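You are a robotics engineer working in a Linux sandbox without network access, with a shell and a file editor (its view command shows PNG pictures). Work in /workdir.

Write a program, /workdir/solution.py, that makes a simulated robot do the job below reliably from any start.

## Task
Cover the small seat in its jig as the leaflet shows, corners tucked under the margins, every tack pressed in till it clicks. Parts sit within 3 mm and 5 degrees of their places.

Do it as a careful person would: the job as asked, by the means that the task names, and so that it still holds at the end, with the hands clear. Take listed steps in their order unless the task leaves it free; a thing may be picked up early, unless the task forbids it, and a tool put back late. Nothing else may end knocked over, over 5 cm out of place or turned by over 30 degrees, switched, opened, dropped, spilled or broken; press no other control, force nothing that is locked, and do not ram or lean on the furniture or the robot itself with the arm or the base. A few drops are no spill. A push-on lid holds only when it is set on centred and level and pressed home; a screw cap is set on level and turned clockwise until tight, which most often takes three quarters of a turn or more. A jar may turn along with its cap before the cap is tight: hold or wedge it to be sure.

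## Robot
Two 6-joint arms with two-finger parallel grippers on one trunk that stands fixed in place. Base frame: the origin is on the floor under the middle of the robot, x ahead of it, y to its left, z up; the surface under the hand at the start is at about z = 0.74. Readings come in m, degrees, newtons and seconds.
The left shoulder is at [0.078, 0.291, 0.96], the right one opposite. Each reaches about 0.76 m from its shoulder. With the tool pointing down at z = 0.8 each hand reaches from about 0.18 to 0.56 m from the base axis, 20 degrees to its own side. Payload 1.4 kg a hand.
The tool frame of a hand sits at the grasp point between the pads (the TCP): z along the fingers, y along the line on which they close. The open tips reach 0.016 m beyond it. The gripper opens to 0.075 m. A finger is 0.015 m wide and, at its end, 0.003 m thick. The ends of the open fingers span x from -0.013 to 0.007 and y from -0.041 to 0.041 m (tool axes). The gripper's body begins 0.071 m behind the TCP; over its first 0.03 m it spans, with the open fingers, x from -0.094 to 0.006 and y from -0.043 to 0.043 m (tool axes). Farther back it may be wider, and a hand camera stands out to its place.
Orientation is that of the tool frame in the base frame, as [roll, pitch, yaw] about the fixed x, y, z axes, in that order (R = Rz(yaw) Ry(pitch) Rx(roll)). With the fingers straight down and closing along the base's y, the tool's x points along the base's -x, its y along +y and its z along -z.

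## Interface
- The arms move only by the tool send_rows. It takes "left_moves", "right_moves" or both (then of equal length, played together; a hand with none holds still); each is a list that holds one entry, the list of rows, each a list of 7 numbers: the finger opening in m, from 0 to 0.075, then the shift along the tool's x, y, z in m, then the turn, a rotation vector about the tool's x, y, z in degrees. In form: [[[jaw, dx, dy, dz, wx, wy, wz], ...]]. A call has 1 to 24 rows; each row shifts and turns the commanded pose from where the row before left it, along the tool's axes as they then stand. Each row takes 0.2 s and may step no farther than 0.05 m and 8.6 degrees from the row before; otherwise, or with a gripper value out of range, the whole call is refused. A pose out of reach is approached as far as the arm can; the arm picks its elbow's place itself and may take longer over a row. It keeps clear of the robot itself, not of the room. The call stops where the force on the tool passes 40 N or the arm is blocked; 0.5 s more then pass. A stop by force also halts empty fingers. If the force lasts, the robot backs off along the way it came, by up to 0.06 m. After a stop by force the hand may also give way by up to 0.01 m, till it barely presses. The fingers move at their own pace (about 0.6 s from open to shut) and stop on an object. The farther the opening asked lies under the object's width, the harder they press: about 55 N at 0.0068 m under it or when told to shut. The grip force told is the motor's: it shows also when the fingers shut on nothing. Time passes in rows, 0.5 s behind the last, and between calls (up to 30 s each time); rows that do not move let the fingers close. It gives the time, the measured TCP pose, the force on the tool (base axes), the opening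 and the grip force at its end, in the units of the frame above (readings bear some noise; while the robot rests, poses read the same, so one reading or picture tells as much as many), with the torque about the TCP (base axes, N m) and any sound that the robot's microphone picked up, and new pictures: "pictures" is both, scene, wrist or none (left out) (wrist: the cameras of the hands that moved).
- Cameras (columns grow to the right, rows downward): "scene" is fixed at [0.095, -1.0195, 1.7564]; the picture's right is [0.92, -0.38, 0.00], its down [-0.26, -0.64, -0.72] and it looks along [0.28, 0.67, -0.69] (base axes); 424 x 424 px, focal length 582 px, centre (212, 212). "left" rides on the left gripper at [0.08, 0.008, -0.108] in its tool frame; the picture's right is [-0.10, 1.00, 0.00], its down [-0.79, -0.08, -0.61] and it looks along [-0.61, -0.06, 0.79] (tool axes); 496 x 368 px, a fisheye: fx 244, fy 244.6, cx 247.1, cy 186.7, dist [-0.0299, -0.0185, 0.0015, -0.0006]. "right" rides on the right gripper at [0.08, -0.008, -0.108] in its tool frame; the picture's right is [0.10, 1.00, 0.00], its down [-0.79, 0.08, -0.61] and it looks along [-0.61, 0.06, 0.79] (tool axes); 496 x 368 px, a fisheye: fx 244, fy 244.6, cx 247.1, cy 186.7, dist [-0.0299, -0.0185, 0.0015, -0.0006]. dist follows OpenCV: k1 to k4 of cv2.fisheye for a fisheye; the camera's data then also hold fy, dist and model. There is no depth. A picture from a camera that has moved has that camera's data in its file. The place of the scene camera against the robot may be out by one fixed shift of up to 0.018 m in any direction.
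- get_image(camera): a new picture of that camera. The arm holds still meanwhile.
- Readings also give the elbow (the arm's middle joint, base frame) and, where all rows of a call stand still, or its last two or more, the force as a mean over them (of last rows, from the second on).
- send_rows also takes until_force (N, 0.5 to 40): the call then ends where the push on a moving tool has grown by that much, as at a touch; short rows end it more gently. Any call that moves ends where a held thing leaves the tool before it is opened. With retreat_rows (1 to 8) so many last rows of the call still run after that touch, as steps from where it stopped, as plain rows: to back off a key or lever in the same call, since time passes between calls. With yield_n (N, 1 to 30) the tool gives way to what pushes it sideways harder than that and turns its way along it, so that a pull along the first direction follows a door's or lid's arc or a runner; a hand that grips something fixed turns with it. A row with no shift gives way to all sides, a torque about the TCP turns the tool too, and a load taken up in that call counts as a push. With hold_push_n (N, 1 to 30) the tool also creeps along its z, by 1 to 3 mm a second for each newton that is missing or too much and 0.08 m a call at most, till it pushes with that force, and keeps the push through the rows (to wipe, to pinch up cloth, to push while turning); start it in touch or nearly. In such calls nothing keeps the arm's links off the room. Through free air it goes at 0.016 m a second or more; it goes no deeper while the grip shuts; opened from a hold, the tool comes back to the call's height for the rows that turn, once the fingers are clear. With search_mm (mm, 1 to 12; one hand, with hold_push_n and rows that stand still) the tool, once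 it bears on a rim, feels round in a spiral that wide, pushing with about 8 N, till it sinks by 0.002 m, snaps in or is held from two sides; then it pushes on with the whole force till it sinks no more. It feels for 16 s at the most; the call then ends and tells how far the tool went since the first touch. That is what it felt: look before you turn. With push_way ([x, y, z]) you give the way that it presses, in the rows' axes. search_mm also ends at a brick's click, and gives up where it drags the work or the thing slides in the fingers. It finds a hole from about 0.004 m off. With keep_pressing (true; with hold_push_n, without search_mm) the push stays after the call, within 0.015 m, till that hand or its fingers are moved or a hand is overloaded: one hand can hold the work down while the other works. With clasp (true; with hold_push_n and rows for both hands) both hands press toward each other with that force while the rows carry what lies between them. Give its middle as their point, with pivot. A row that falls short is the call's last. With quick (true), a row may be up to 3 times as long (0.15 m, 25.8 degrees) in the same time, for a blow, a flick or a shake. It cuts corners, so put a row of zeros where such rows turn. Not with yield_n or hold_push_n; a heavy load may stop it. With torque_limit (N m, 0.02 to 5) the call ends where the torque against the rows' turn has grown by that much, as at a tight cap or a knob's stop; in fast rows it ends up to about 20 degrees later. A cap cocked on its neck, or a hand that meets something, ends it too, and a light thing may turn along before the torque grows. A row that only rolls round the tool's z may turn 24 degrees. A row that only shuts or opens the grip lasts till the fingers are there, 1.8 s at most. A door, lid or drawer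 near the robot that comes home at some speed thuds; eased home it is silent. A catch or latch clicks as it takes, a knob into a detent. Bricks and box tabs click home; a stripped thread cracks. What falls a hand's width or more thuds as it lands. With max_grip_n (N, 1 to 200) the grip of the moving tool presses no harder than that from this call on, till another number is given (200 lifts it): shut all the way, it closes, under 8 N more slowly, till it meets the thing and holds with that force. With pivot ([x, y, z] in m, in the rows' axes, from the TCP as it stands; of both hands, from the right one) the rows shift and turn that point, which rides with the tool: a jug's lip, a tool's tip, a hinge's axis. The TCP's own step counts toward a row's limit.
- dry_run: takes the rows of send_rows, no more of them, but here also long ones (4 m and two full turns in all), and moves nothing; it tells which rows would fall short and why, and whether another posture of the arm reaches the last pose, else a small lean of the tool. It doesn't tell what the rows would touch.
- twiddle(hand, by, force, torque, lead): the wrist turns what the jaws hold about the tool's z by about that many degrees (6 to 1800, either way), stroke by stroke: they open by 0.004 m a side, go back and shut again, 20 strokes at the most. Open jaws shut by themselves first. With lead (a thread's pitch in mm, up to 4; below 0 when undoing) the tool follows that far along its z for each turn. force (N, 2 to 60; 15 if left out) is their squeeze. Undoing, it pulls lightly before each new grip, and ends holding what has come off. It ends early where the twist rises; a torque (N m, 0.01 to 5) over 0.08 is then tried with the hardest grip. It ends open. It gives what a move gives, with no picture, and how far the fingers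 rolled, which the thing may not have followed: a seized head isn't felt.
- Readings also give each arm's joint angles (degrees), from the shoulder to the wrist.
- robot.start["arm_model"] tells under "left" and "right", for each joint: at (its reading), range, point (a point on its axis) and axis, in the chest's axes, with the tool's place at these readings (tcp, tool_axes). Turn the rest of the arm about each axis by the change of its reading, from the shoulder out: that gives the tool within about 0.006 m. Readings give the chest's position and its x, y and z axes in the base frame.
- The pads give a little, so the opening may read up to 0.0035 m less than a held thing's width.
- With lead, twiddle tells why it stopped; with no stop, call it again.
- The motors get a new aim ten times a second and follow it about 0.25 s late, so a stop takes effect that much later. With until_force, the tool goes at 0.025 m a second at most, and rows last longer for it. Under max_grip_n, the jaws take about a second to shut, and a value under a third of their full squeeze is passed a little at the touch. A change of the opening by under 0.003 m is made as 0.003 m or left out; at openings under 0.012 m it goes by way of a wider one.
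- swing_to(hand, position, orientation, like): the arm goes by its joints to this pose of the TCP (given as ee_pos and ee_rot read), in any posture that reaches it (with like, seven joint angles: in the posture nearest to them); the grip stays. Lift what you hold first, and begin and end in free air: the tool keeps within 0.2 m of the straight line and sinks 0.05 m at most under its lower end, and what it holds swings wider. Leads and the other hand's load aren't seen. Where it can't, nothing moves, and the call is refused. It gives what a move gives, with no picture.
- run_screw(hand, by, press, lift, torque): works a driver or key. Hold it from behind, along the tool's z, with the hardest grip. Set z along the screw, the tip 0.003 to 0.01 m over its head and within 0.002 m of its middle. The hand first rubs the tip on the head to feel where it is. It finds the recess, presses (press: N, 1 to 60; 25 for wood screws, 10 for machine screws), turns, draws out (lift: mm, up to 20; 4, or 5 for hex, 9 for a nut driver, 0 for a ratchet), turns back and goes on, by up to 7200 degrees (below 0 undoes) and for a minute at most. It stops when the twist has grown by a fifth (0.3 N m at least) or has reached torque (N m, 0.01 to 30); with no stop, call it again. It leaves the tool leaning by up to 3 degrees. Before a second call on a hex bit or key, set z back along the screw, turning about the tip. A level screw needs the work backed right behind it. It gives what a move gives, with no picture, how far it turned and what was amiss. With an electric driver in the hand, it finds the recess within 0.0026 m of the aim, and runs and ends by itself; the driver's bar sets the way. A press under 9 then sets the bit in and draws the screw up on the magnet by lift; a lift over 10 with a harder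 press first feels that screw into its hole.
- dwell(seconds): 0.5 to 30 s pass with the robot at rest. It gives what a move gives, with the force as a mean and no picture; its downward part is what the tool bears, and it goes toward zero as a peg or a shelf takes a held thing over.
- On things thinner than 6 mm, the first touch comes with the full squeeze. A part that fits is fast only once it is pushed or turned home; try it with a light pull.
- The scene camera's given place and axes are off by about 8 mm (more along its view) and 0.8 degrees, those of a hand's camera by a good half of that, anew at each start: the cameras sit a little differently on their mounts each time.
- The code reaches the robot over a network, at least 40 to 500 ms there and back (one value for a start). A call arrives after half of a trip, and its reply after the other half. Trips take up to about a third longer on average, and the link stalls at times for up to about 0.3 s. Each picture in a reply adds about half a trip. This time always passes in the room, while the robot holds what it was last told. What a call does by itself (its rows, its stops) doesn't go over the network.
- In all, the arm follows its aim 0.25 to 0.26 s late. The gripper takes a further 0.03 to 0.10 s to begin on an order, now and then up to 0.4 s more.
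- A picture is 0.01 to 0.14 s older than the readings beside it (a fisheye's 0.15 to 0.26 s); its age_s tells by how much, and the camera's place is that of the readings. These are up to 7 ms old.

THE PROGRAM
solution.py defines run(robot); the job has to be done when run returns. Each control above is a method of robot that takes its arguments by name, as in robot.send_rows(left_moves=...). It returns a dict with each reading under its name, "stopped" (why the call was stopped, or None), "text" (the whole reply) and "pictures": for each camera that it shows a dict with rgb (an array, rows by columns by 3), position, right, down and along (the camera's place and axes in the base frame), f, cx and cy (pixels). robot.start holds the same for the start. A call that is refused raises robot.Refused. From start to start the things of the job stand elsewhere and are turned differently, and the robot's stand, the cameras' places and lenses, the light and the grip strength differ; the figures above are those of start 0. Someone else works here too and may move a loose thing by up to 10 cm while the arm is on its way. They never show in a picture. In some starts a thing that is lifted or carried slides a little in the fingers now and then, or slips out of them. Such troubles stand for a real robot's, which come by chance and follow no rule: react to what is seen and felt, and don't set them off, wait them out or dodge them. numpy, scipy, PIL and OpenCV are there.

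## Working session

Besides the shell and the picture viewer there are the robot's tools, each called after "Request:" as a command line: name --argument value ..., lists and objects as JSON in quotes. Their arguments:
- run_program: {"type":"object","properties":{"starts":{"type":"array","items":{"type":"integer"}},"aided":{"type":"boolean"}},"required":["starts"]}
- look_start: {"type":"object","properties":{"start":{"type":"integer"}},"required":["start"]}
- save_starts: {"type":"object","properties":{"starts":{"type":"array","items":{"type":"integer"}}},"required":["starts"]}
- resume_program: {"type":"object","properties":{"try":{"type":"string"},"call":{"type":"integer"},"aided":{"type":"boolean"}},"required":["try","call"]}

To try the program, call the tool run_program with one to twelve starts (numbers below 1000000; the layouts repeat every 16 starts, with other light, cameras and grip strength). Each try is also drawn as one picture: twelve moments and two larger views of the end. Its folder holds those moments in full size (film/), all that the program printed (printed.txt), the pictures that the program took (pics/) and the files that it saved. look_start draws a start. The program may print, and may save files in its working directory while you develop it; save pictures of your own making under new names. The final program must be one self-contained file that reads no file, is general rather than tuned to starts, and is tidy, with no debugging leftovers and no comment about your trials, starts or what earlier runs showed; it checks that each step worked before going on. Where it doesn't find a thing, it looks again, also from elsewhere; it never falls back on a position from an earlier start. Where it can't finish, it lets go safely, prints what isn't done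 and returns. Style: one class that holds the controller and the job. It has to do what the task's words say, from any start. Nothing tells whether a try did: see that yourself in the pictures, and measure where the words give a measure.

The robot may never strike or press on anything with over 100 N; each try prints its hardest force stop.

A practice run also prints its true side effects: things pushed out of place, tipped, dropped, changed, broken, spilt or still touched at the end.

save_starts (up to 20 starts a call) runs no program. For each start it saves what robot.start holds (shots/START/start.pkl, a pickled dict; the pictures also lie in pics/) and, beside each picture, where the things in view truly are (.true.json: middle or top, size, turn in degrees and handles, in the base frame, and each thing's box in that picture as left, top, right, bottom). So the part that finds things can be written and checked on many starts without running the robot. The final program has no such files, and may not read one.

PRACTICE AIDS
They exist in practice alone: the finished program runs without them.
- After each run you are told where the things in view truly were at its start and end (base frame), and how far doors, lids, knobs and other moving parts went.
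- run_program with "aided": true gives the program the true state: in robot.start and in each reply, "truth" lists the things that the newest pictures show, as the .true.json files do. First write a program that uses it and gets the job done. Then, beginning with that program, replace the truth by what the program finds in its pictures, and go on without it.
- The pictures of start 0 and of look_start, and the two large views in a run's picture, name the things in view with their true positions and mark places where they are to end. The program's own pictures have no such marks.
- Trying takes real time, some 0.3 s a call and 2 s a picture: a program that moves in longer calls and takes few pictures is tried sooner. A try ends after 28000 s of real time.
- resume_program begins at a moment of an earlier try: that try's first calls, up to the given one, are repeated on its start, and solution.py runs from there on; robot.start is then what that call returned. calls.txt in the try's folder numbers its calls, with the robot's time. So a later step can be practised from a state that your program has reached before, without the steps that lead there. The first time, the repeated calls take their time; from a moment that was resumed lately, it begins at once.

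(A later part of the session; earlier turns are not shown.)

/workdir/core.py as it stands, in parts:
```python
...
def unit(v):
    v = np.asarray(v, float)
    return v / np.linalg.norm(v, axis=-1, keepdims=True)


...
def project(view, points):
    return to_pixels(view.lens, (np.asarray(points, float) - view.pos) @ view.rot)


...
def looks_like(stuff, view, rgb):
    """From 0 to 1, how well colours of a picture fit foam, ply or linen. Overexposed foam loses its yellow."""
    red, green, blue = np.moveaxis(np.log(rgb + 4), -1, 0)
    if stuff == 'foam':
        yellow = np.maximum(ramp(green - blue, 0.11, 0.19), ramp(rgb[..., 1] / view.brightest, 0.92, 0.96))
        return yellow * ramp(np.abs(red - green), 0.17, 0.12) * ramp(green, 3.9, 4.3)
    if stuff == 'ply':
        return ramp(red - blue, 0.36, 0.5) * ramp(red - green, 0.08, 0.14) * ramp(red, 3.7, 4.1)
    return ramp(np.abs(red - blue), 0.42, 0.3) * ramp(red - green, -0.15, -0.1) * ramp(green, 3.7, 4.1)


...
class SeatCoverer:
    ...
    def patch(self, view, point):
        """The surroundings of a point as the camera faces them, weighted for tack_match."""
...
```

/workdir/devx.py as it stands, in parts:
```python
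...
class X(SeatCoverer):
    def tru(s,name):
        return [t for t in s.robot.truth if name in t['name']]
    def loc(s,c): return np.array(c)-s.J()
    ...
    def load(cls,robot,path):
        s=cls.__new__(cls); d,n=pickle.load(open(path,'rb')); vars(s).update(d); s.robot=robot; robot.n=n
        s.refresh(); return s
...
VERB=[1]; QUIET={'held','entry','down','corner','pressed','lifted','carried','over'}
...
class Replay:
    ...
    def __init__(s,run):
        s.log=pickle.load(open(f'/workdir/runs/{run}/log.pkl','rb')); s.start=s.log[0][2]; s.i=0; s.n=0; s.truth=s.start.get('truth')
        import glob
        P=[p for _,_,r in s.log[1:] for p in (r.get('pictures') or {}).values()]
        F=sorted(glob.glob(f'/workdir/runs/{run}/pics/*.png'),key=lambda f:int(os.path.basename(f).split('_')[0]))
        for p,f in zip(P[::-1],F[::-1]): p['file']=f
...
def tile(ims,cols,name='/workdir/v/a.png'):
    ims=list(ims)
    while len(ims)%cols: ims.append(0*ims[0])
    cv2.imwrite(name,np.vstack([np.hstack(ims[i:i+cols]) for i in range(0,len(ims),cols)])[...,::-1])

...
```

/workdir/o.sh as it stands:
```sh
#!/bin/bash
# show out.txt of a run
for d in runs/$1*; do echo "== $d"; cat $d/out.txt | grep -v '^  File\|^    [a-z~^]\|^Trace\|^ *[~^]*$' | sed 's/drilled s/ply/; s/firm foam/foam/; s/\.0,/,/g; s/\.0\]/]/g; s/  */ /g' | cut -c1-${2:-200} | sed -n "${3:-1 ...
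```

Request:
run_program --starts '[108,109,111,113,114,115,126,128,131,140]'

```text
start 108: the program ran to its end; ended at 1667 s after 672 calls; force stops 1, the hardest at 40 N; side effects: none; picture: runs/058_start108/film.png
truly, at the start (base frame, m): firm foam slab middle [0.535, 0.175, 0.775], turned -90.0 degrees; drilled seat ply middle [0.535, -0.435, 0.765], turned -90.0 degrees; press tack middle [0.34, 0.03, 0.76], turned 107.0 degrees; press tack middle [0.326, -0.127, 0.76], turned 133.0 degrees; press tack middle [0.413, 0.11, 0.76], turned -67.0 degrees; press tack middle [0.331, 0.394, 0.748], turned -121.0 degrees; press tack middle [0.335, 0.169, 0.76], turned 90.0 degrees; press tack middle [0.416, -0.471, 0.76], turned 66.0 degrees; press tack middle [0.335, -0.336, 0.76], turned -87.0 degrees; press tack middle [0.402, -0.278, 0.76], turned 101.0 degrees; press tack middle [0.344, -0.249, 0.76], turned 28.0 degrees; press tack middle [0.337, -0.41, 0.76], turned -103.0 degrees; front right linen corner middle [0.418, -0.247, 0.811], turned to -35.1 degrees (shut -60.0, open 93.0); front linen margin middle [0.403, -0.13, 0.812], turned to -35.1 degrees (shut -60.0, open 93.0); right linen margin middle [0.51, -0.261, 0.812], turned to -35.1 degrees (shut -60.0, open 93.0); front left linen corner middle [0.418, -0.013, 0.811], turned to -35.1 degrees (shut -60.0, open 93.0)
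truly, at the end (base frame, m): firm foam slab middle [0.511, -0.132, 0.771], turned -90.0 degrees; drilled seat ply middle [0.509, -0.131, 0.79], turned -90.0 degrees; press tack middle [0.479, -0.03, 0.798], turned 168.0 degrees; press tack middle [0.539, -0.232, 0.798], turned -145.0 degrees; press tack middle [0.539, -0.03, 0.798], turned 127.0 degrees; press tack middle [0.433, -0.071, 0.798], turned -51.0 degrees; press tack middle [0.585, -0.071, 0.798], turned 155.0 degrees; press tack middle [0.433, -0.191, 0.798], turned -129.0 degrees; press tack middle [0.479, -0.232, 0.798], turned -178.0 degrees; press tack middle [0.433, -0.131, 0.798], turned -128.0 degrees; press tack middle [0.585, -0.191, 0.798], turned 165.0 degrees; press tack middle [0.585, -0.131, 0.798], turned -170.0 degrees; front right linen corner middle [0.438, -0.228, 0.796], turned to 90.7 degrees (shut -60.0, open 93.0); right linen margin middle [0.51, -0.236, 0.798], turned to 91.2 degrees (shut -60.0, open 93.0)
truly, parts that move: front right linen corner turns from -60 (shut) to 93 (open) degrees: -35.1 at the start, -35.5 to 92.4 on the way, 90.7 at the end; front linen margin turns from -60 (shut) to 93 (open) degrees: -35.1 at the start, -45.4 to 92.4 on the way, 91.2 at the end; right linen margin turns from -60 (shut) to 93 (open) degrees: -35.1 at the start, -36.4 to 92.2 on the way, 91.2 at the end; front left linen corner turns from -60 (shut) to 93 (open) degrees: -35.1 at the start, -35.6 to 91.3 on the way, 90.7 at the end; back right linen corner turns from -60 (shut) to 93 (open) degrees: -35.1 at the start, -37.6 to 92.7 on the way, 90.7 at the end; yellow air stapler magazine slide slides from 0 (shut) to 110 (open) mm: 0 at the start, 0 to 0 on the way, 0 at the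 end; yellow air stapler trigger turns from 0 (shut) to 14 (open) degrees: -0 at the start, -0 to -0 on the way, -0 at the end; left linen margin turns from -60 (shut) to 93 (open) degrees: -35.1 at the start, -38.9 to 91.9 on the way, 91.2 at the end
the right arm was stopped on its way; going on
a tack isn't where it was; going on
The seat is covered, and all ten tacks have clicked.

start 109: the program ran to its end; ended at 1794 s after 747 calls; force stops 1, the hardest at 40 N; side effects: none; picture: runs/058_start109/film.png
truly, at the start (base frame, m): firm foam slab middle [0.585, 0.275, 0.775], turned -90.0 degrees; drilled seat ply middle [0.585, -0.335, 0.765], turned -90.0 degrees; press tack middle [0.409, 0.028, 0.76], turned 159.0 degrees; press tack middle [0.467, 0.282, 0.76], turned 145.0 degrees; press tack middle [0.421, 0.435, 0.748], turned 74.0 degrees; press tack middle [0.358, 0.176, 0.76], turned -89.0 degrees; press tack middle [0.444, 0.226, 0.76], turned 97.0 degrees; press tack middle [0.453, -0.399, 0.76], turned 176.0 degrees; press tack middle [0.385, -0.387, 0.76], turned -63.0 degrees; press tack middle [0.458, -0.35, 0.76], turned 173.0 degrees; press tack middle [0.373, -0.353, 0.76], turned 66.0 degrees; press tack middle [0.368, -0.301, 0.76], turned 77.0 degrees; front left linen corner middle [0.468, 0.087, 0.811], turned to -35.1 degrees (shut -60.0, open 93.0); front linen margin middle [0.454, -0.03, 0.812], turned to -35.1 degrees (shut -60.0, open 93.0); left linen margin middle [0.56, 0.101, 0.812], turned to -35.1 degrees (shut -60.0, open 93.0); front right linen corner middle [0.468, -0.147, 0.811], turned to -35.1 degrees (shut -60.0, open 93.0)
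truly, at the end (base frame, m): firm foam slab middle [0.559, -0.031, 0.771], turned -90.0 degrees; drilled seat ply middle [0.559, -0.03, 0.79], turned -90.0 degrees; press tack middle [0.589, -0.132, 0.798], turned -134.0 degrees; press tack middle [0.483, 0.03, 0.798], turned 173.0 degrees; press tack middle [0.483, -0.03, 0.798], turned 168.0 degrees; press tack middle [0.589, 0.07, 0.798], turned 130.0 degrees; press tack middle [0.529, 0.071, 0.798], turned -178.0 degrees; press tack middle [0.635, 0.029, 0.798], turned -124.0 degrees; press tack middle [0.483, -0.09, 0.798], turned 180.0 degrees; press tack middle [0.635, -0.031, 0.798], turned -159.0 degrees; press tack middle [0.529, -0.131, 0.798], turned -132.0 degrees; press tack middle [0.635, -0.091, 0.798], turned -135.0 degrees
truly, parts that move: front left linen corner turns from -60 (shut) to 93 (open) degrees: -35.1 at the start, -49.9 to 91.1 on the way, 90.7 at the end; front linen margin turns from -60 (shut) to 93 (open) degrees: -35.1 at the start, -53.2 to 91.8 on the way, 91 at the end; left linen margin turns from -60 (shut) to 93 (open) degrees: -35.1 at the start, -54.3 to 91.6 on the way, 90.8 at the end; front right linen corner turns from -60 (shut) to 93 (open) degrees: -35.1 at the start, -46.3 to 91.2 on the way, 90.5 at the end; right linen margin turns from -60 (shut) to 93 (open) degrees: -35.1 at the start, -45.1 to 91.8 on the way, 91 at the end; yellow air stapler magazine slide slides from 0 (shut) to 110 (open) mm: 0 at the start, 0 to 0 on the way, 0 at the end; back right linen corner turns from -60 (shut) to 93 (open) degrees: -35.1 at the start, -36.4 to 91.2 on the way, 90.7 at the end; back left linen corner turns from -60 (shut) to 93 (open) degrees: -35.1 at the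 start, -41.1 to 91.1 on the way, 90.7 at the end
a tack has moved; going on
The seat is covered, and all ten tacks have clicked.

start 111: the program ran to its end; ended at 1659 s after 655 calls; force stops 3, the hardest at 40 N; side effects: none; picture: runs/058_start111/film.png
truly, at the start (base frame, m): firm foam slab middle [0.535, 0.225, 0.775], turned -90.0 degrees; drilled seat ply middle [0.535, -0.385, 0.765], turned -90.0 degrees; press tack middle [0.343, -0.112, 0.76], turned 83.0 degrees; press tack middle [0.288, 0.076, 0.748], turned -69.0 degrees; press tack middle [0.311, -0.003, 0.76], turned 161.0 degrees; press tack middle [0.406, 0.181, 0.76], turned -155.0 degrees; press tack middle [0.404, 0.386, 0.748], turned -68.0 degrees; press tack middle [0.337, -0.235, 0.76], turned 92.0 degrees; press tack middle [0.348, -0.071, 0.76], turned -105.0 degrees; press tack middle [0.379, -0.201, 0.76], turned -35.0 degrees; press tack middle [0.415, -0.371, 0.76], turned -19.0 degrees; press tack middle [0.303, -0.387, 0.76], turned -45.0 degrees; front linen margin middle [0.403, -0.08, 0.812], turned to -35.1 degrees (shut -60.0, open 93.0); front left linen corner middle [0.418, 0.037, 0.811], turned to -35.1 degrees (shut -60.0, open 93.0); front right linen corner middle [0.418, -0.197, 0.811], turned to -35.1 degrees (shut -60.0, open 93.0); left linen margin middle [0.51, 0.051, 0.812], turned to -35.1 degrees (shut -60.0, open 93.0)
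truly, at the end (base frame, m): firm foam slab middle [0.512, -0.078, 0.771], turned -90.0 degrees; drilled seat ply middle [0.51, -0.08, 0.79], turned -90.0 degrees; press tack middle [0.586, -0.14, 0.798], turned -136.0 degrees; press tack middle [0.54, 0.021, 0.798], turned 105.0 degrees; press tack middle [0.586, -0.02, 0.798], turned -143.0 degrees; press tack middle [0.48, 0.021, 0.798], turned -107.0 degrees; press tack middle [0.434, -0.02, 0.798], turned 102.0 degrees; press tack middle [0.48, -0.181, 0.798], turned -138.0 degrees; press tack middle [0.54, -0.181, 0.798], turned 167.0 degrees; press tack middle [0.434, -0.08, 0.798], turned -178.0 degrees; press tack middle [0.586, -0.08, 0.798], turned -132.0 degrees; press tack middle [0.434, -0.14, 0.798], turned 172.0 degrees; yellow air stapler magazine slide middle [0.365, 0.818, 0.762], slid to 0.0 (shut 0.0, open 0.11); yellow air stapler hose coupler middle [0.256, 0.882, 0.762], turned -82.0 degrees; front right linen corner middle [0.439, -0.177, 0.796], turned to 90.7 degrees (shut -60.0, open 93.0)
truly, parts that move: front linen margin turns from -60 (shut) to 93 (open) degrees: -35.1 at the start, -36.2 to 92.3 on the way, 91.2 at the end; front left linen corner turns from -60 (shut) to 93 (open) degrees: -35.1 at the start, -35.9 to 91.8 on the way, 90.7 at the end; front right linen corner turns from -60 (shut) to 93 (open) degrees: -35.1 at the start, -35.9 to 91.1 on the way, 90.7 at the end; left linen margin turns from -60 (shut) to 93 (open) degrees: -35.1 at the start, -35.5 to 92.4 on the way, 91.2 at the end; back left linen corner turns from -60 (shut) to 93 (open) degrees: -35.1 at the start, -35.5 to 91.1 on the way, 90.7 at the end; yellow air stapler magazine slide slides from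 0 (shut) to 110 (open) mm: 0 at the start, 0 to 0 on the way, 0 at the end; yellow air stapler trigger turns from 0 (shut) to 14 (open) degrees: -0 at the start, -0 to -0 on the way, -0 at the end; right linen margin turns from -60 (shut) to 93 (open) degrees: -35.1 at the start, -35.6 to 92.4 on the way, 91.2 at the end
a tack isn't where it was; going on
The seat is covered, and all ten tacks have clicked.

start 113: the program ran to its end; ended at 1536 s after 637 calls; force stops 2, the hardest at 40 N; side effects: none; picture: runs/058_start113/film.png
truly, at the start (base frame, m): firm foam slab middle [0.585, 0.275, 0.775], turned -90.0 degrees; drilled seat ply middle [0.585, -0.335, 0.765], turned -90.0 degrees; press tack middle [0.398, 0.15, 0.76], turned 53.0 degrees; press tack middle [0.336, 0.083, 0.748], turned -107.0 degrees; press tack middle [0.372, 0.002, 0.76], turned 58.0 degrees; press tack middle [0.365, 0.331, 0.76], turned 5.0 degrees; press tack middle [0.419, 0.411, 0.76], turned -2.0 degrees; press tack middle [0.423, -0.077, 0.76], turned -34.0 degrees; press tack middle [0.341, -0.42, 0.748], turned 100.0 degrees; press tack middle [0.376, -0.367, 0.76], turned 12.0 degrees; press tack middle [0.427, -0.175, 0.76], turned -54.0 degrees; press tack middle [0.452, -0.334, 0.76], turned -99.0 degrees; front left linen corner middle [0.468, 0.087, 0.811], turned to -35.1 degrees (shut -60.0, open 93.0); front linen margin middle [0.454, -0.03, 0.812], turned to -35.1 degrees (shut -60.0, open 93.0); left linen margin middle [0.56, 0.101, 0.812], turned to -35.1 degrees (shut -60.0, open 93.0); covering jig middle [0.53, -0.03, 0.753], turned -90.0 degrees
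truly, at the end (base frame, m): firm foam slab middle [0.559, -0.03, 0.771], turned -90.0 degrees; drilled seat ply middle [0.559, -0.03, 0.791], turned -90.0 degrees; press tack middle [0.635, 0.03, 0.798], turned 164.0 degrees; press tack middle [0.589, 0.071, 0.798], turned 164.0 degrees; press tack middle [0.589, -0.131, 0.798], turned -153.0 degrees; press tack middle [0.529, 0.071, 0.798], turned 144.0 degrees; press tack middle [0.483, 0.03, 0.798], turned 138.0 degrees; press tack middle [0.635, -0.09, 0.798], turned -152.0 degrees; press tack middle [0.483, -0.03, 0.798], turned 166.0 degrees; press tack middle [0.483, -0.09, 0.798], turned -166.0 degrees; press tack middle [0.529, -0.131, 0.798], turned -168.0 degrees; press tack middle [0.635, -0.03, 0.798], turned -163.0 degrees; yellow air stapler magazine slide middle [0.415, 0.868, 0.762], slid to 0.0 (shut 0.0, open 0.11)
truly, parts that move: front left linen corner turns from -60 (shut) to 93 (open) degrees: -35.1 at the start, -35.2 to 91.1 on the way, 90.5 at the end; front linen margin turns from -60 (shut) to 93 (open) degrees: -35.1 at the start, -41.8 to 92.1 on the way, 90.9 at the end; left linen margin turns from -60 (shut) to 93 (open) degrees: -35.1 at the start, -36.2 to 91.7 on the way, 90.8 at the end; front right linen corner turns from -60 (shut) to 93 (open) degrees: -35.1 at the start, -35.5 to 91.7 on the way, 90.4 at the end; right linen margin turns from -60 (shut) to 93 (open) degrees: -35.1 at the start, -35.4 to 92.2 on the way, 90.9 at the end; yellow air stapler magazine slide slides from 0 (shut) to 110 (open) mm: 0 at the start, 0 to 0 on the way, 0 at the end; back right linen corner turns from -60 (shut) to 93 (open) degrees: -35.1 at the start, -35.6 to 91.7 on the way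, 90.7 at the end; back left linen corner turns from -60 (shut) to 93 (open) degrees: -35.1 at the start, -36.5 to 91.1 on the way, 90.7 at the end
the fingers don't get hold of a tack; going on
a tack isn't where it was; going on
The seat is covered, and all ten tacks have clicked.

start 114: the program ran to its end; ended at 1515 s after 626 calls; force stops 2, the hardest at 40 N; side effects: none; picture: runs/058_start114/film.png
truly, at the start (base frame, m): firm foam slab middle [0.535, 0.275, 0.775], turned -90.0 degrees; drilled seat ply middle [0.535, -0.335, 0.765], turned -90.0 degrees; press tack middle [0.29, 0.115, 0.75], turned -173.0 degrees; press tack middle [0.354, 0.441, 0.748], turned 165.0 degrees; press tack middle [0.312, 0.213, 0.76], turned -88.0 degrees; press tack middle [0.284, 0.028, 0.748], turned -50.0 degrees; press tack middle [0.366, 0.23, 0.766], turned -10.0 degrees; press tack middle [0.351, -0.142, 0.76], turned -3.0 degrees; press tack middle [0.343, -0.504, 0.748], turned 4.0 degrees; press tack middle [0.331, -0.398, 0.76], turned 135.0 degrees; press tack middle [0.332, -0.245, 0.76], turned -3.0 degrees; press tack middle [0.357, -0.206, 0.76], turned -167.0 degrees; front linen margin middle [0.404, -0.03, 0.812], turned to -35.1 degrees (shut -60.0, open 93.0); front left linen corner middle [0.418, 0.087, 0.811], turned to -35.1 degrees (shut -60.0, open 93.0); front right linen corner middle [0.418, -0.147, 0.811], turned to -35.1 degrees (shut -60.0, open 93.0); covering jig middle [0.48, -0.03, 0.753], turned -90.0 degrees
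truly, at the end (base frame, m): firm foam slab middle [0.512, -0.03, 0.771], turned -90.0 degrees; drilled seat ply middle [0.51, -0.03, 0.79], turned -90.0 degrees; press tack middle [0.586, 0.03, 0.798], turned 173.0 degrees; press tack middle [0.434, 0.03, 0.798], turned 165.0 degrees; press tack middle [0.48, 0.071, 0.798], turned 125.0 degrees; press tack middle [0.54, 0.071, 0.798], turned 167.0 degrees; press tack middle [0.586, -0.03, 0.798], turned -27.0 degrees; press tack middle [0.541, -0.131, 0.798], turned 171.0 degrees; press tack middle [0.434, -0.03, 0.798], turned -167.0 degrees; press tack middle [0.435, -0.09, 0.798], turned -125.0 degrees; press tack middle [0.481, -0.131, 0.798], turned -179.0 degrees; press tack middle [0.587, -0.09, 0.798], turned -169.0 degrees; yellow air stapler magazine slide middle [0.365, 0.868, 0.762], slid to 0.0 (shut 0.0, open 0.11)
truly, parts that move: front linen margin turns from -60 (shut) to 93 (open) degrees: -35.1 at the start, -37.5 to 92.3 on the way, 91.2 at the end; front left linen corner turns from -60 (shut) to 93 (open) degrees: -35.1 at the start, -35.4 to 91.7 on the way, 90.7 at the end; front right linen corner turns from -60 (shut) to 93 (open) degrees: -35.1 at the start, -35.2 to 91.4 on the way, 90.7 at the end; left linen margin turns from -60 (shut) to 93 (open) degrees: -35.1 at the start, -36.7 to 92.2 on the way, 91.2 at the end; back left linen corner turns from -60 (shut) to 93 (open) degrees: -35.1 at the start, -35.6 to 91.7 on the way, 90.7 at the end; yellow air stapler magazine slide slides from 0 (shut) to 110 (open) mm: 0 at the start, 0 to 0 on the way, 0 at the end; right linen margin turns from -60 (shut) to 93 (open) degrees: -35.1 at the start, -35.4 to 91.7 on the way, 91.2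 at the end; back right linen corner turns from -60 (shut) to 93 (open) degrees: -35.1 at the start, -35.4 to 91.2 on the way, 90.7 at the end
The seat is covered, and all ten tacks have clicked.

start 115: the program ran to its end; ended at 1761 s after 698 calls; force stops 1, the hardest at 40 N; side effects: none; picture: runs/058_start115/film.png
truly, at the start (base frame, m): firm foam slab middle [0.535, 0.175, 0.775], turned -90.0 degrees; drilled seat ply middle [0.535, -0.435, 0.765], turned -90.0 degrees; press tack middle [0.33, -0.166, 0.76], turned 52.0 degrees; press tack middle [0.374, -0.131, 0.76], turned -82.0 degrees; press tack middle [0.285, 0.162, 0.748], turned -13.0 degrees; press tack middle [0.285, 0.109, 0.748], turned -24.0 degrees; press tack middle [0.355, 0.33, 0.751], turned 99.0 degrees; press tack middle [0.367, -0.309, 0.76], turned -89.0 degrees; press tack middle [0.279, -0.404, 0.751], turned -179.0 degrees; press tack middle [0.366, -0.599, 0.748], turned -126.0 degrees; press tack middle [0.382, -0.561, 0.76], turned -53.0 degrees; press tack middle [0.324, -0.459, 0.76], turned -16.0 degrees; front right linen corner middle [0.418, -0.247, 0.811], turned to -35.1 degrees (shut -60.0, open 93.0); front linen margin middle [0.403, -0.13, 0.812], turned to -35.1 degrees (shut -60.0, open 93.0); front left linen corner middle [0.418, -0.013, 0.811], turned to -35.1 degrees (shut -60.0, open 93.0); right linen margin middle [0.51, -0.261, 0.812], turned to -35.1 degrees (shut -60.0, open 93.0)
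truly, at the end (base frame, m): firm foam slab middle [0.51, -0.129, 0.771], turned -90.0 degrees; drilled seat ply middle [0.509, -0.13, 0.79], turned -90.0 degrees; press tack middle [0.585, -0.19, 0.798], turned -154.0 degrees; press tack middle [0.54, -0.231, 0.798], turned 162.0 degrees; press tack middle [0.479, -0.03, 0.798], turned -173.0 degrees; press tack middle [0.539, -0.029, 0.798], turned -161.0 degrees; press tack middle [0.433, -0.071, 0.798], turned 91.0 degrees; press tack middle [0.48, -0.232, 0.798], turned -180.0 degrees; press tack middle [0.585, -0.13, 0.798], turned 83.0 degrees; press tack middle [0.433, -0.131, 0.798], turned -162.0 degrees; press tack middle [0.585, -0.07, 0.798], turned -179.0 degrees; press tack middle [0.433, -0.191, 0.798], turned -156.0 degrees; yellow air stapler magazine slide middle [0.365, 0.768, 0.762], slid to 0.0 (shut 0.0, open 0.11); front right linen corner middle [0.438, -0.227, 0.796], turned to 90.7 degrees (shut -60.0, open 93.0); yellow air stapler trigger middle [0.414, 0.814, 0.762], turned to -0.0 degrees (shut 0.0, open 14.0); right linen margin middle [0.51, -0.234, 0.798], turned to 91.2 degrees (shut -60.0, open 93.0)
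truly, parts that move: front right linen corner turns from -60 (shut) to 93 (open) degrees: -35.1 at the start, -35.7 to 92 on the way, 90.7 at the end; front linen margin turns from -60 (shut) to 93 (open) degrees: -35.1 at the start, -60 to 92.5 on the way, 91.1 at the end; front left linen corner turns from -60 (shut) to 93 (open) degrees: -35.1 at the start, -35.8 to 91.1 on the way, 90.7 at the end; right linen margin turns from -60 (shut) to 93 (open) degrees: -35.1 at the start, -35.6 to 92.4 on the way, 91.2 at the end; back right linen corner turns from -60 (shut) to 93 (open) degrees: -35.1 at the start, -35.6 to 92.1 on the way, 90.7 at the end; yellow air stapler magazine slide slides from 0 (shut) to 110 (open) mm: 0 at the start, 0 to 0 on the way, 0 at the end; yellow air stapler trigger turns from 0 (shut) to 14 (open) degrees: -0 at the start, -0 to -0 on the way, -0 at the end; left linen margin turns from -60 (shut) to 93 (open) degrees: -35.1 at the start, -35.6 to 91.7 on the way, 91.2 at the end
The seat is covered, and all ten tacks have clicked.

start 126: the program ran to its end; ended at 1508 s after 643 calls; force stops 1, the hardest at 40 N; side effects: none; picture: runs/058_start126/film.png
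truly, at the start (base frame, m): firm foam slab middle [0.485, 0.325, 0.775], turned -90.0 degrees; drilled seat ply middle [0.485, -0.285, 0.765], turned -90.0 degrees; press tack middle [0.235, 0.408, 0.748], turned -126.0 degrees; press tack middle [0.301, 0.188, 0.76], turned 25.0 degrees; press tack middle [0.258, 0.161, 0.76], turned -115.0 degrees; press tack middle [0.272, 0.244, 0.76], turned 56.0 degrees; press tack middle [0.294, 0.362, 0.76], turned 170.0 degrees; press tack middle [0.232, -0.104, 0.748], turned 86.0 degrees; press tack middle [0.233, -0.006, 0.748], turned -110.0 degrees; press tack middle [0.282, -0.12, 0.76], turned -53.0 degrees; press tack middle [0.27, -0.271, 0.76], turned 78.0 degrees; press tack middle [0.349, -0.168, 0.76], turned 81.0 degrees; front linen margin middle [0.354, 0.02, 0.812], turned to -35.1 degrees (shut -60.0, open 93.0); front right linen corner middle [0.368, -0.097, 0.811], turned to -35.1 degrees (shut -60.0, open 93.0); front left linen corner middle [0.368, 0.137, 0.811], turned to -35.1 degrees (shut -60.0, open 93.0); right linen margin middle [0.46, -0.111, 0.812], turned to -35.1 degrees (shut -60.0, open 93.0)
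truly, at the end (base frame, m): firm foam slab middle [0.459, 0.021, 0.771], turned -89.0 degrees; drilled seat ply middle [0.459, 0.02, 0.791], turned -90.0 degrees; press tack middle [0.535, -0.04, 0.798], turned -150.0 degrees; press tack middle [0.428, 0.121, 0.798], turned 163.0 degrees; press tack middle [0.535, 0.08, 0.798], turned 148.0 degrees; press tack middle [0.535, 0.02, 0.798], turned 162.0 degrees; press tack middle [0.383, 0.079, 0.798], turned 137.0 degrees; press tack middle [0.49, -0.081, 0.798], turned -142.0 degrees; press tack middle [0.488, 0.121, 0.798], turned -52.0 degrees; press tack middle [0.43, -0.081, 0.798], turned -138.0 degrees; press tack middle [0.383, 0.019, 0.798], turned -126.0 degrees; press tack middle [0.383, -0.041, 0.798], turned -132.0 degrees
truly, parts that move: front linen margin turns from -60 (shut) to 93 (open) degrees: -35.1 at the start, -35.5 to 92.1 on the way, 91 at the end; front right linen corner turns from -60 (shut) to 93 (open) degrees: -35.1 at the start, -35.5 to 91.1 on the way, 90.7 at the end; front left linen corner turns from -60 (shut) to 93 (open) degrees: -35.1 at the start, -35.6 to 91.7 on the way, 90.7 at the end; right linen margin turns from -60 (shut) to 93 (open) degrees: -35.1 at the start, -35.4 to 91.7 on the way, 91.1 at the end; left linen margin turns from -60 (shut) to 93 (open) degrees: -35.1 at the start, -35.7 to 92.3 on the way, 91 at the end; back left linen corner turns from -60 (shut) to 93 (open) degrees: -35.1 at the start, -35.6 to 92.1 on the way, 90.7 at the end; back right linen corner turns from -60 (shut) to 93 (open) degrees: -35.1 at the start, -35.3 to 91.2 on the way, 90.6 at the end; back linen margin turns from -60 (shut) to 93 (open) degrees: -35.1 at the start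, -35.4 to 92.3 on the way, 91 at the end
The seat is covered, and all ten tacks have clicked.

start 128: the program ran to its end; ended at 1966 s after 758 calls; force stops 1, the hardest at 40 N; side effects: none; picture: runs/058_start128/film.png
truly, at the start (base frame, m): firm foam slab middle [0.535, 0.225, 0.775], turned -90.0 degrees; drilled seat ply middle [0.535, -0.385, 0.765], turned -90.0 degrees; press tack middle [0.369, 0.065, 0.76], turned 102.0 degrees; press tack middle [0.4, 0.233, 0.76], turned 176.0 degrees; press tack middle [0.331, 0.334, 0.76], turned -90.0 degrees; press tack middle [0.453, 0.385, 0.748], turned 67.0 degrees; press tack middle [0.41, 0.268, 0.76], turned 49.0 degrees; press tack middle [0.34, -0.099, 0.76], turned -162.0 degrees; press tack middle [0.287, -0.024, 0.751], turned 170.0 degrees; press tack middle [0.334, -0.478, 0.76], turned 177.0 degrees; press tack middle [0.323, -0.291, 0.76], turned -22.0 degrees; press tack middle [0.315, -0.232, 0.76], turned -87.0 degrees; front linen margin middle [0.404, -0.08, 0.812], turned to -35.1 degrees (shut -60.0, open 93.0); front right linen corner middle [0.418, -0.197, 0.811], turned to -35.1 degrees (shut -60.0, open 93.0); front left linen corner middle [0.418, 0.037, 0.811], turned to -35.1 degrees (shut -60.0, open 93.0); right linen margin middle [0.51, -0.211, 0.812], turned to -35.1 degrees (shut -60.0, open 93.0)
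truly, at the end (base frame, m): firm foam slab middle [0.509, -0.08, 0.771], turned -90.0 degrees; drilled seat ply middle [0.509, -0.081, 0.79], turned -90.0 degrees; press tack middle [0.539, 0.021, 0.798], turned 176.0 degrees; press tack middle [0.585, -0.02, 0.798], turned 124.0 degrees; press tack middle [0.433, -0.021, 0.798], turned 111.0 degrees; press tack middle [0.433, -0.081, 0.798], turned 160.0 degrees; press tack middle [0.479, 0.02, 0.798], turned 173.0 degrees; press tack middle [0.54, -0.181, 0.798], turned 168.0 degrees; press tack middle [0.434, -0.141, 0.798], turned -77.0 degrees; press tack middle [0.585, -0.08, 0.798], turned 177.0 degrees; press tack middle [0.48, -0.182, 0.798], turned -137.0 degrees; press tack middle [0.586, -0.14, 0.798], turned 171.0 degrees; yellow air stapler magazine slide middle [0.364, 0.818, 0.762], slid to 0.0 (shut 0.0, open 0.11); yellow air stapler hose coupler middle [0.256, 0.882, 0.762], turned -82.0 degrees; front right linen corner middle [0.438, -0.177, 0.796], turned to 90.7 degrees (shut -60.0, open 93.0)
truly, parts that move: front linen margin turns from -60 (shut) to 93 (open) degrees: -35.1 at the start, -37.2 to 92.4 on the way, 91.2 at the end; front right linen corner turns from -60 (shut) to 93 (open) degrees: -35.1 at the start, -35.9 to 92.2 on the way, 90.7 at the end; front left linen corner turns from -60 (shut) to 93 (open) degrees: -35.1 at the start, -35.5 to 91.2 on the way, 90.7 at the end; right linen margin turns from -60 (shut) to 93 (open) degrees: -35.1 at the start, -35.8 to 92.1 on the way, 91.2 at the end; left linen margin turns from -60 (shut) to 93 (open) degrees: -35.1 at the start, -35.9 to 91.7 on the way, 91.2 at the end; back left linen corner turns from -60 (shut) to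 93 (open) degrees: -35.1 at the start, -35.6 to 91.2 on the way, 90.6 at the end; yellow air stapler magazine slide slides from 0 (shut) to 110 (open) mm: 0 at the start, 0 to 0 on the way, 0 at the end; yellow air stapler trigger turns from 0 (shut) to 14 (open) degrees: -0 at the start, -0 to -0 on the way, -0 at the end
a tack has moved; going on
a tack has moved; going on
a tack has moved; going on
a tack has moved; going on
a tack has moved; going on
a tack has moved; going on
The seat is covered, and all ten tacks have clicked.

start 131: the program ran to its end; ended at 1863 s after 774 calls; force stops 1, the hardest at 40 N; side effects: none; picture: runs/058_start131/film.png
truly, at the start (base frame, m): firm foam slab middle [0.535, 0.175, 0.775], turned -90.0 degrees; drilled seat ply middle [0.535, -0.435, 0.765], turned -90.0 degrees; press tack middle [0.33, -0.166, 0.76], turned 52.0 degrees; press tack middle [0.374, -0.131, 0.76], turned -82.0 degrees; press tack middle [0.285, 0.162, 0.748], turned -13.0 degrees; press tack middle [0.285, 0.109, 0.748], turned -24.0 degrees; press tack middle [0.355, 0.33, 0.751], turned 99.0 degrees; press tack middle [0.367, -0.309, 0.76], turned -89.0 degrees; press tack middle [0.279, -0.404, 0.751], turned -179.0 degrees; press tack middle [0.366, -0.599, 0.748], turned -126.0 degrees; press tack middle [0.382, -0.561, 0.76], turned -53.0 degrees; press tack middle [0.324, -0.459, 0.76], turned -16.0 degrees; front right linen corner middle [0.418, -0.247, 0.811], turned to -35.1 degrees (shut -60.0, open 93.0); front linen margin middle [0.403, -0.13, 0.812], turned to -35.1 degrees (shut -60.0, open 93.0); right linen margin middle [0.51, -0.261, 0.812], turned to -35.1 degrees (shut -60.0, open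 93.0); front left linen corner middle [0.418, -0.013, 0.811], turned to -35.1 degrees (shut -60.0, open 93.0)
truly, at the end (base frame, m): firm foam slab middle [0.51, -0.128, 0.771], turned -89.0 degrees; drilled seat ply middle [0.509, -0.13, 0.79], turned -90.0 degrees; press tack middle [0.586, -0.189, 0.798], turned -141.0 degrees; press tack middle [0.54, -0.23, 0.798], turned 161.0 degrees; press tack middle [0.479, -0.029, 0.798], turned 168.0 degrees; press tack middle [0.539, -0.028, 0.798], turned -118.0 degrees; press tack middle [0.433, -0.07, 0.798], turned 70.0 degrees; press tack middle [0.48, -0.231, 0.798], turned 145.0 degrees; press tack middle [0.433, -0.13, 0.798], turned 141.0 degrees; press tack middle [0.585, -0.069, 0.798], turned -167.0 degrees; press tack middle [0.434, -0.19, 0.798], turned 165.0 degrees; press tack middle [0.585, -0.129, 0.798], turned 172.0 degrees; yellow air stapler magazine slide middle [0.365, 0.768, 0.762], slid to 0.0 (shut 0.0, open 0.11); yellow air stapler hose coupler middle [0.256, 0.832, 0.762], turned -82.0 degrees; front right linen corner middle [0.439, -0.227, 0.796], turned to 90.7 degrees (shut -60.0, open 93.0); yellow air stapler middle [0.383, 0.831, 0.762], turned -82.0 degrees
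truly, parts that move: front right linen corner turns from -60 (shut) to 93 (open) degrees: -35.1 at the start, -35.4 to 91.6 on the way, 90.7 at the end; front linen margin turns from -60 (shut) to 93 (open) degrees: -35.1 at the start, -37.5 to 91.7 on the way, 91.1 at the end; right linen margin turns from -60 (shut) to 93 (open) degrees: -35.1 at the start, -35.5 to 92.4 on the way, 91 at the end; front left linen corner turns from -60 (shut) to 93 (open) degrees: -35.1 at the start, -35.7 to 91.1 on the way, 90.7 at the end; back right linen corner turns from -60 (shut) to 93 (open) degrees: -35.1 at the start, -35.5 to 93 on the way, 90.5 at the end; yellow air stapler magazine slide slides from 0 (shut) to 110 (open) mm: 0 at the start, 0 to 0 on the way, 0 at the end; yellow air stapler trigger turns from 0 (shut) to 14 (open) degrees: -0 at the start, -0 to -0 on the way, -0 at the end; left linen margin turns from -60 (shut) to 93 (open) degrees: -35.1 at the start, -35.7 to 91.6 on the way, 91.1 at the end
a tack doesn't come to lie right; going on
a tack has moved; going on
a tack isn't where it was; going on
a tack isn't where it was; going on
The seat is covered, and all ten tacks have clicked.

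start 140: the program ran to its end; ended at 1456 s after 603 calls; force stops 2, the hardest at 40 N; side effects: none; picture: runs/058_start140/film.png
truly, at the start (base frame, m): firm foam slab middle [0.535, 0.175, 0.775], turned -90.0 degrees; drilled seat ply middle [0.535, -0.435, 0.765], turned -90.0 degrees; press tack middle [0.34, 0.03, 0.76], turned 107.0 degrees; press tack middle [0.326, -0.127, 0.76], turned 133.0 degrees; press tack middle [0.413, 0.11, 0.76], turned -67.0 degrees; press tack middle [0.331, 0.394, 0.748], turned -121.0 degrees; press tack middle [0.335, 0.169, 0.76], turned 90.0 degrees; press tack middle [0.416, -0.471, 0.76], turned 66.0 degrees; press tack middle [0.335, -0.336, 0.76], turned -87.0 degrees; press tack middle [0.402, -0.278, 0.76], turned 101.0 degrees; press tack middle [0.344, -0.249, 0.76], turned 28.0 degrees; press tack middle [0.337, -0.41, 0.76], turned -103.0 degrees; front right linen corner middle [0.418, -0.247, 0.811], turned to -35.1 degrees (shut -60.0, open 93.0); front linen margin middle [0.403, -0.13, 0.812], turned to -35.1 degrees (shut -60.0, open 93.0); front left linen corner middle [0.418, -0.013, 0.811], turned to -35.1 degrees (shut -60.0, open 93.0); right linen margin middle [0.51, -0.261, 0.812], turned to -35.1 degrees (shut -60.0, open 93.0)
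truly, at the end (base frame, m): firm foam slab middle [0.511, -0.129, 0.771], turned -90.0 degrees; drilled seat ply middle [0.51, -0.13, 0.79], turned -90.0 degrees; press tack middle [0.539, -0.029, 0.798], turned 173.0 degrees; press tack middle [0.54, -0.231, 0.798], turned -145.0 degrees; press tack middle [0.586, -0.069, 0.798], turned 119.0 degrees; press tack middle [0.434, -0.07, 0.798], turned -54.0 degrees; press tack middle [0.479, -0.029, 0.798], turned 167.0 degrees; press tack middle [0.434, -0.19, 0.798], turned -136.0 degrees; press tack middle [0.48, -0.231, 0.798], turned 165.0 degrees; press tack middle [0.434, -0.13, 0.798], turned -102.0 degrees; press tack middle [0.586, -0.189, 0.798], turned -137.0 degrees; press tack middle [0.586, -0.129, 0.798], turned -151.0 degrees; yellow air stapler magazine slide middle [0.365, 0.768, 0.762], slid to 0.0 (shut 0.0, open 0.11); yellow air stapler hose coupler middle [0.256, 0.832, 0.762], turned -82.0 degrees; front right linen corner middle [0.439, -0.226, 0.796], turned to 90.7 degrees (shut -60.0, open 93.0); right linen margin middle [0.511, -0.233, 0.798], turned to 91.2 degrees (shut -60.0, open 93.0)
truly, parts that move: front right linen corner turns from -60 (shut) to 93 (open) degrees: -35.1 at the start, -35.4 to 91.1 on the way, 90.7 at the end; front linen margin turns from -60 (shut) to 93 (open) degrees: -35.1 at the start, -46.2 to 92.3 on the way, 91.2 at the end; front left linen corner turns from -60 (shut) to 93 (open) degrees: -35.1 at the start, -35.7 to 91.1 on the way, 90.7 at the end; right linen margin turns from -60 (shut) to 93 (open) degrees: -35.1 at the start, -36.2 to 91.6 on the way, 91.2 at the end; back right linen corner turns from -60 (shut) to 93 (open) degrees: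 -35.1 at the start, -35.3 to 93 on the way, 90.7 at the end; yellow air stapler magazine slide slides from 0 (shut) to 110 (open) mm: 0 at the start, 0 to 0 on the way, 0 at the end; left linen margin turns from -60 (shut) to 93 (open) degrees: -35.1 at the start, -35.7 to 91.7 on the way, 91.2 at the end; yellow air stapler trigger turns from 0 (shut) to 14 (open) degrees: -0 at the start, -0 to -0 on the way, -0 at the end
The seat is covered, and all ten tacks have clicked.
```

```bash
cd /workdir && cp solution.py final_v2.py && cat > t77.py <<'E'
import pickle,glob,numpy as np,re,sys
for d in sorted(sum((glob.glob(f'runs/{p}_*') for p in sys.argv[1:]),[])):
    try: L=pickle.load(open(d+'/log.pkl','rb'))
    except Exception: continue
    txt=open(d+'/out.txt').read()
    f0=[t for t in L[0][2]['truth'] if 'foam' in t['name']]
    if not f0: continue
    J=np.array(f0[0]['centre'][:2])-[0.025,0.305]; J=np.round(J,2)
    F=[(int(m[1]),np.array(m[2].split(),float)) for m in re.finditer(r'#(\d+) \w found \[([^\]]*)\]',txt)]
    seat=[(n,p) for n,p in F if abs(p[0])<0.01 and abs(p[1])<0.01]
    def at(n):
        o={}
        for _,_,r in L[max(n-6,0):n+1]:
            for t in r.get('truth') or []:
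                for k in ('foam','ply','sewn'):
                    if k in t['name'] and np.linalg.norm(t['centre'][:2]-J)<0.01: o[k[0]]='%d,%d'%tuple(np.round((t['centre'][:2]-J)*1000))
        return ' '.join(k+v for k,v in o.items())
    fo=[(n,p) for n,p in seat if p[2]<0.0385]; pl=[(n,p) for n,p in seat if 0.041<p[2]<0.047]
    m=re.search(r'CHECKPOINT folded (\d+)',txt)
    print(d[5:],'| foam est',[tuple((p[:2]*1000).round(1).tolist()) for n,p in fo],at(fo[-1][0]) if fo else '','| ply',at(pl[0][0]) if pl else '','| fold',at(int(m[1])) if m else '','| end',at(len(L)-1))
E
python t77.py 051 052 057
```

```text
051_start10 | foam est [(0.7, -0.2)] f1,-1 s1,0 | ply f2,1 p2,0 s1,1 | fold f2,1 p2,0 s1,1 | end f2,1 p2,1 s2,1
051_start15 | foam est [(0.5, 1.2)] f1,1 s1,1 | ply f2,2 p2,1 s1,1 | fold f2,2 p2,1 s2,1 | end f2,2 p2,1 s2,1
051_start2 | foam est []  | ply  | fold  | end s0,0
051_start3 | foam est [(-0.6, 0.9)] f-1,1 s-1,0 | ply f1,1 p1,1 s1,1 | fold f1,1 p1,1 s1,1 | end f1,2 p1,1 s1,1
051_start9 | foam est [(0.3, 0.8)] f1,0 s1,-1 | ply f1,2 p1,0 s1,1 | fold f1,2 p1,0 s1,1 | end f1,0 p2,-1 s2,-1
051_start904 | foam est [(0.5, 1.5)] f1,1 s1,0 | ply f1,2 p2,0 s1,1 | fold f1,2 p2,0 s1,1 | end f2,2 p2,0 s1,1
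051_start909 | foam est []  | ply  | fold  | end s0,0
051_start913 | foam est [(1.4, -0.3)] f2,-1 s1,-1 | ply f1,1 p1,0 s1,0 | fold f2,1 p2,-1 s1,0 | end f0,1 p0,0 s0,1
052_start1 | foam est [(2.2, -0.1)] f2,0 s1,0 | ply f2,1 p2,0 s1,1 | fold  | end f2,1 p2,0 s1,1
052_start12 | foam est [(-0.3, -0.9)] f-1,-1 s0,-1 | ply f1,1 p2,0 s1,1 | fold  | end f1,1 p2,0 s1,1
052_start14 | foam est [(-0.8, -1.2)] f0,-3 s1,-1 | ply f1,1 p2,1 s1,1 | fold  | end f1,1 p2,1 s1,1
052_start2 | foam est [(1.1, 0.7)] f2,1 s1,0 | ply f2,1 p1,-1 s1,0 | fold  | end f2,1 p1,-1 s1,0
052_start4 | foam est [(1.7, 0.7)] f1,1 s0,1 | ply f0,-1 p0,-2 s0,-1 | fold  | end f0,-1 p0,-2 s0,-1
052_start6 | foam est [(1.0, 0.9)] f1,0 s1,-2 | ply f-1,3 p-1,2 s-1,1 | fold  | end f-1,3 p-1,2 s-1,1
052_start7 | foam est [(1.7, -0.2)] f2,1 s1,1 | ply f-1,2 p-1,2 s-1,1 | fold  | end f-1,2 p-1,2 s-1,1
052_start909 | foam est [(0.4, -0.1)] f0,0 s0,0 | ply f1,1 p2,1 s1,1 | fold  | end f1,1 p2,1 s1,1
052_start924 | foam est [(0.9, -0.2)] f1,-1 s1,0 | ply f1,1 p2,1 s1,1 | fold  | end f1,1 p2,1 s1,1
052_start925 | foam est [(1.5, -0.2)] f2,1 s1,1 | ply f2,0 p1,-1 s1,0 | fold  | end f2,0 p1,-1 s1,0
057_start100 | foam est [(1.7, -0.2)] f2,-1 s1,0 | ply f1,-1 p1,-2 s1,-2 | fold f2,-1 p1,-2 s1,-1 | end f1,-1 p0,-1 s1,-1
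057_start102 | foam est [(1.2, 1.1)] f1,0 s1,-1 | ply f1,2 p2,1 s1,1 | fold f1,2 p2,1 s1,1 | end f0,1 p-1,1 s0,1
057_start110 | foam est [(1.9, -0.4)] f2,-1 s1,0 | ply f2,1 p2,0 s2,1 | fold f2,1 p2,0 s2,1 | end f2,1 p0,0 s1,1
057_start112 | foam est [(2.2, 2.2), (0.9, 0.1)] f0,0 s0,1 | ply f1,1 p2,0 s1,1 | fold f1,1 p2,0 s1,1 | end f1,1 p0,0 s1,0
```

```bash
cd /workdir && ./o.sh 057_start112 150 | grep -B2 "has moved\|don't get hold\|isn't where" | cut -c1-140; cat > t78.py <<'E'
import sys,os
run=sys.argv[1]; os.environ['CORE']=f'/workdir/runs/{run}'
from devx import *
import devx,core
core.print=lambda *a:None; devx.say=lambda *a:None; VERB[0]=0
r=Replay(run); V=[]
class Y(X):
    def fit_tack(s,v,pixel,like=None):
        a=X.fit_tack(s,v,pixel,like)
        if like is not None:
            w=Bag(**{k:x for k,x in vars(v).items() if k in('side','rgb','pos','rot','lens','free','width','brightest')}); w.rgb=w.rgb.astype(np.float16)
            V.append(Bag(run=run,n=r.n,view=w,like=Bag(**vars(like)),again=a,seen=s.patch(v,like.head).seen,truth=[dict(t,loc=s.loc(t['centre'])) for t in s.tru('tack')]))
        return a
try: y=Y(r); y.run()
except BaseException as e: print(run,type(e).__name__,r.n)
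pickle.dump(V,open(f'/workdir/ds/ag_{run}.pk','wb')); print(run,len(V))
E
ls runs | grep -E "^(057)_|051_start(3|10|913)$" | OMP_NUM_THREADS=1 OPENBLAS_NUM_THREADS=1 xargs -P 2 -n1 python t78.py 2>&1 | tr '\n' ';'
```

```text
#381 r inspect 1.1 0 | mid [-223 57 -1] 180 err [-0.3 1.4 0. ] 180 | t 946 p [-228 79 45] w 0.06
#381 r shift pin 135 40 1.9 right t 946 p [-228 79 45] w 0.06
a tack has moved; going on
--
#431 l jab 0.009000000000000001 t 1076 p [ 26 105 106] w 0.0
#433 l standing 6 0.81 t 1078 p [ 28 102 87] w 0.0
a tack isn't where it was; going on
--
#630 r inspect 1.12 0 | mid [-223 57 -1] 180 err [-0.1 0.7 0. ] 180 | t 1579 p [-214 78 49] w 0.0604
#630 r shift pin 135 40 1.8 right t 1579 p [-214 78 49] w 0.0604
a tack has moved; going on
--
#638 r inspect 1.1 0 | mid [-224 57 -1] 180 err [-0.7 1.4 0. ] 180 | t 1598 p [-228 79 46] w 0.06
#638 r shift pin 135 40 2.1 right t 1598 p [-228 79 46] w 0.06
a tack has moved; going on
--
#677 r shift pin 60 40 1.6 right t 1696 p [-235 -448 249] w 0.0594
#682 r again pin 1.01 [2. 6.6 0. ] | mid [-221 61 -1] 180 err [2. 5.4 0. ] 180 | t 1717 p [-226 47 48] w 0.0196
the fingers don't get hold of a tack; going on
051_start3 19;051_start10 19;057_start100 18;051_start913 18;057_start102 18;057_start110 32;057_start112 24;
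```

```bash
cd /workdir && cat > t79.py <<'E'
import glob
from devx import *
s=X.__new__(X); vars(s).update(pickle.load(open('runs/057_start110/vs.pkl','rb'))[0])
ims=[];im2=[]
for f in sorted(glob.glob('ds/ag_*.pk')):
    for d in pickle.load(open(f,'rb')):
        if d.like.axis[2]<0.85 or not d.truth: continue
        t=min(d.truth,key=lambda t:np.linalg.norm(t['loc']-d.like.head))
        if t['tilt']<160: continue
        v=d.view; v.rgb=v.rgb.astype(np.float32); c=project(v,d.like.head); a=s.fit_tack(v,c,like=d.like)
        f=lambda a:cv2.resize(cv2.getRectSubPix(a.astype(np.float32),(61,61),tuple(map(float,c))),None,fx=2.4,fy=2.4,interpolation=cv2.INTER_CUBIC)
        ims.append((255*(f(v.rgb)/255).clip(0,1)**0.7).astype(np.uint8)); im2.append((255*f(np.dstack([v.head,v.pin,v.on_table*0.4+0.4*(v.free==0)]))).clip(0,255).astype(np.uint8))
        print(d.run,d.n,'score %.2f'%a.score,'shift',np.round((a.head-d.like.head)*1000,1)[:2],'was off',np.round((d.like.head-t['loc'])*1000,1)[:2],'ray z %.2f'%unit(v.pos-a.head)[2],'seen %.2f'%d.seen)
tile(ims+im2,len(ims))
E
python t79.py
```

```text
051_start10 415 score 1.05 shift [ 0.6 -1.6] was off [0.7 0.3] ray z 0.99 seen 0.79
051_start3 305 score 0.83 shift [-0.6 -1.1] was off [1.4 0.5] ray z 1.00 seen 0.98
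051_start3 569 score 0.94 shift [-0.4 -0.7] was off [0.9 0.4] ray z 1.00 seen 1.00
057_start100 315 score 1.42 shift [ 1. -4.] was off [1.3 0.8] ray z 0.51 seen 1.00
057_start112 383 score 0.18 shift [-5.3  3.1] was off [-0.3  1.4] ray z 0.51 seen 1.00
057_start112 632 score 0.04 shift [-6.5  4.3] was off [-0.1  0.7] ray z 0.49 seen 1.00
057_start112 640 score 0.09 shift [-5.9  3.3] was off [-0.7  1.4] ray z 0.51 seen 1.00
057_start112 682 score 1.15 shift [2.  6.5] was off [-0.  -1.2] ray z 0.50 seen 1.00
```

View /workdir/v/a.png

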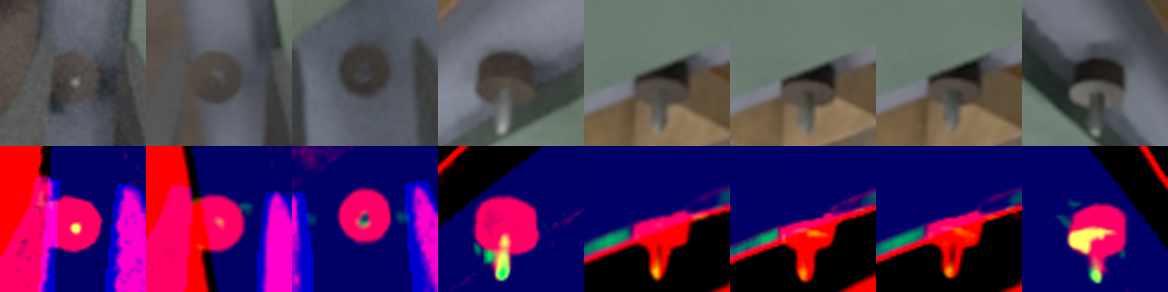

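```bash
cd /workdir && cat > t80.py <<'E'
import glob
from devx import *
s=X.__new__(X); vars(s).update(pickle.load(open('runs/057_start110/vs.pkl','rb'))[0])
R=[]
for f in sorted(glob.glob('ds/ag_*.pk')):
    for d in pickle.load(open(f,'rb')):
        if not d.truth: continue
        t=min(d.truth,key=lambda t:np.linalg.norm(t['loc']-d.like.head))
        if (t['tilt']>160)!=(d.like.axis[2]>0.85): continue
        v=d.view; v.rgb=v.rgb.astype(np.float32); a=s.fit_tack(v,project(v,d.like.head),like=d.like)
        e=lambda k:np.linalg.norm((k.head+0.007*k.axis-t['loc'])[:2])*1000
        R.append((unit(v.pos-d.like.head)[2],d.like.ground,e(d.like),e(a),a.score))
R=np.array(R)
for lo,hi in ((0,0.6),(0.6,0.75),(0.75,0.9),(0.9,1.1)):
    for g in (True,False):
        m=R[(R[:,0]>lo)&(R[:,0]<=hi)&((R[:,1]<0)==g)]
        if len(m): print(lo,hi,'gutter' if g else 'mat',len(m),'before %.1f after %.1f max %.1f minscore %.2f'%(m[:,2].mean(),m[:,3].mean(),m[:,3].max(),m[:,4].min()))
E
python t80.py
```

```text
0 0.6 gutter 6 before 1.4 after 6.4 max 8.3 minscore 0.04
0 0.6 mat 2 before 1.0 after 1.1 max 1.1 minscore 1.47
0.6 0.75 mat 8 before 1.1 after 1.6 max 3.6 minscore 0.97
0.75 0.9 gutter 13 before 1.1 after 2.1 max 3.7 minscore 0.48
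0.75 0.9 mat 33 before 1.3 after 2.0 max 2.8 minscore 0.86
0.9 1.1 gutter 4 before 1.2 after 1.1 max 1.9 minscore 0.83
0.9 1.1 mat 71 before 1.1 after 1.2 max 2.0 minscore 0.68
```

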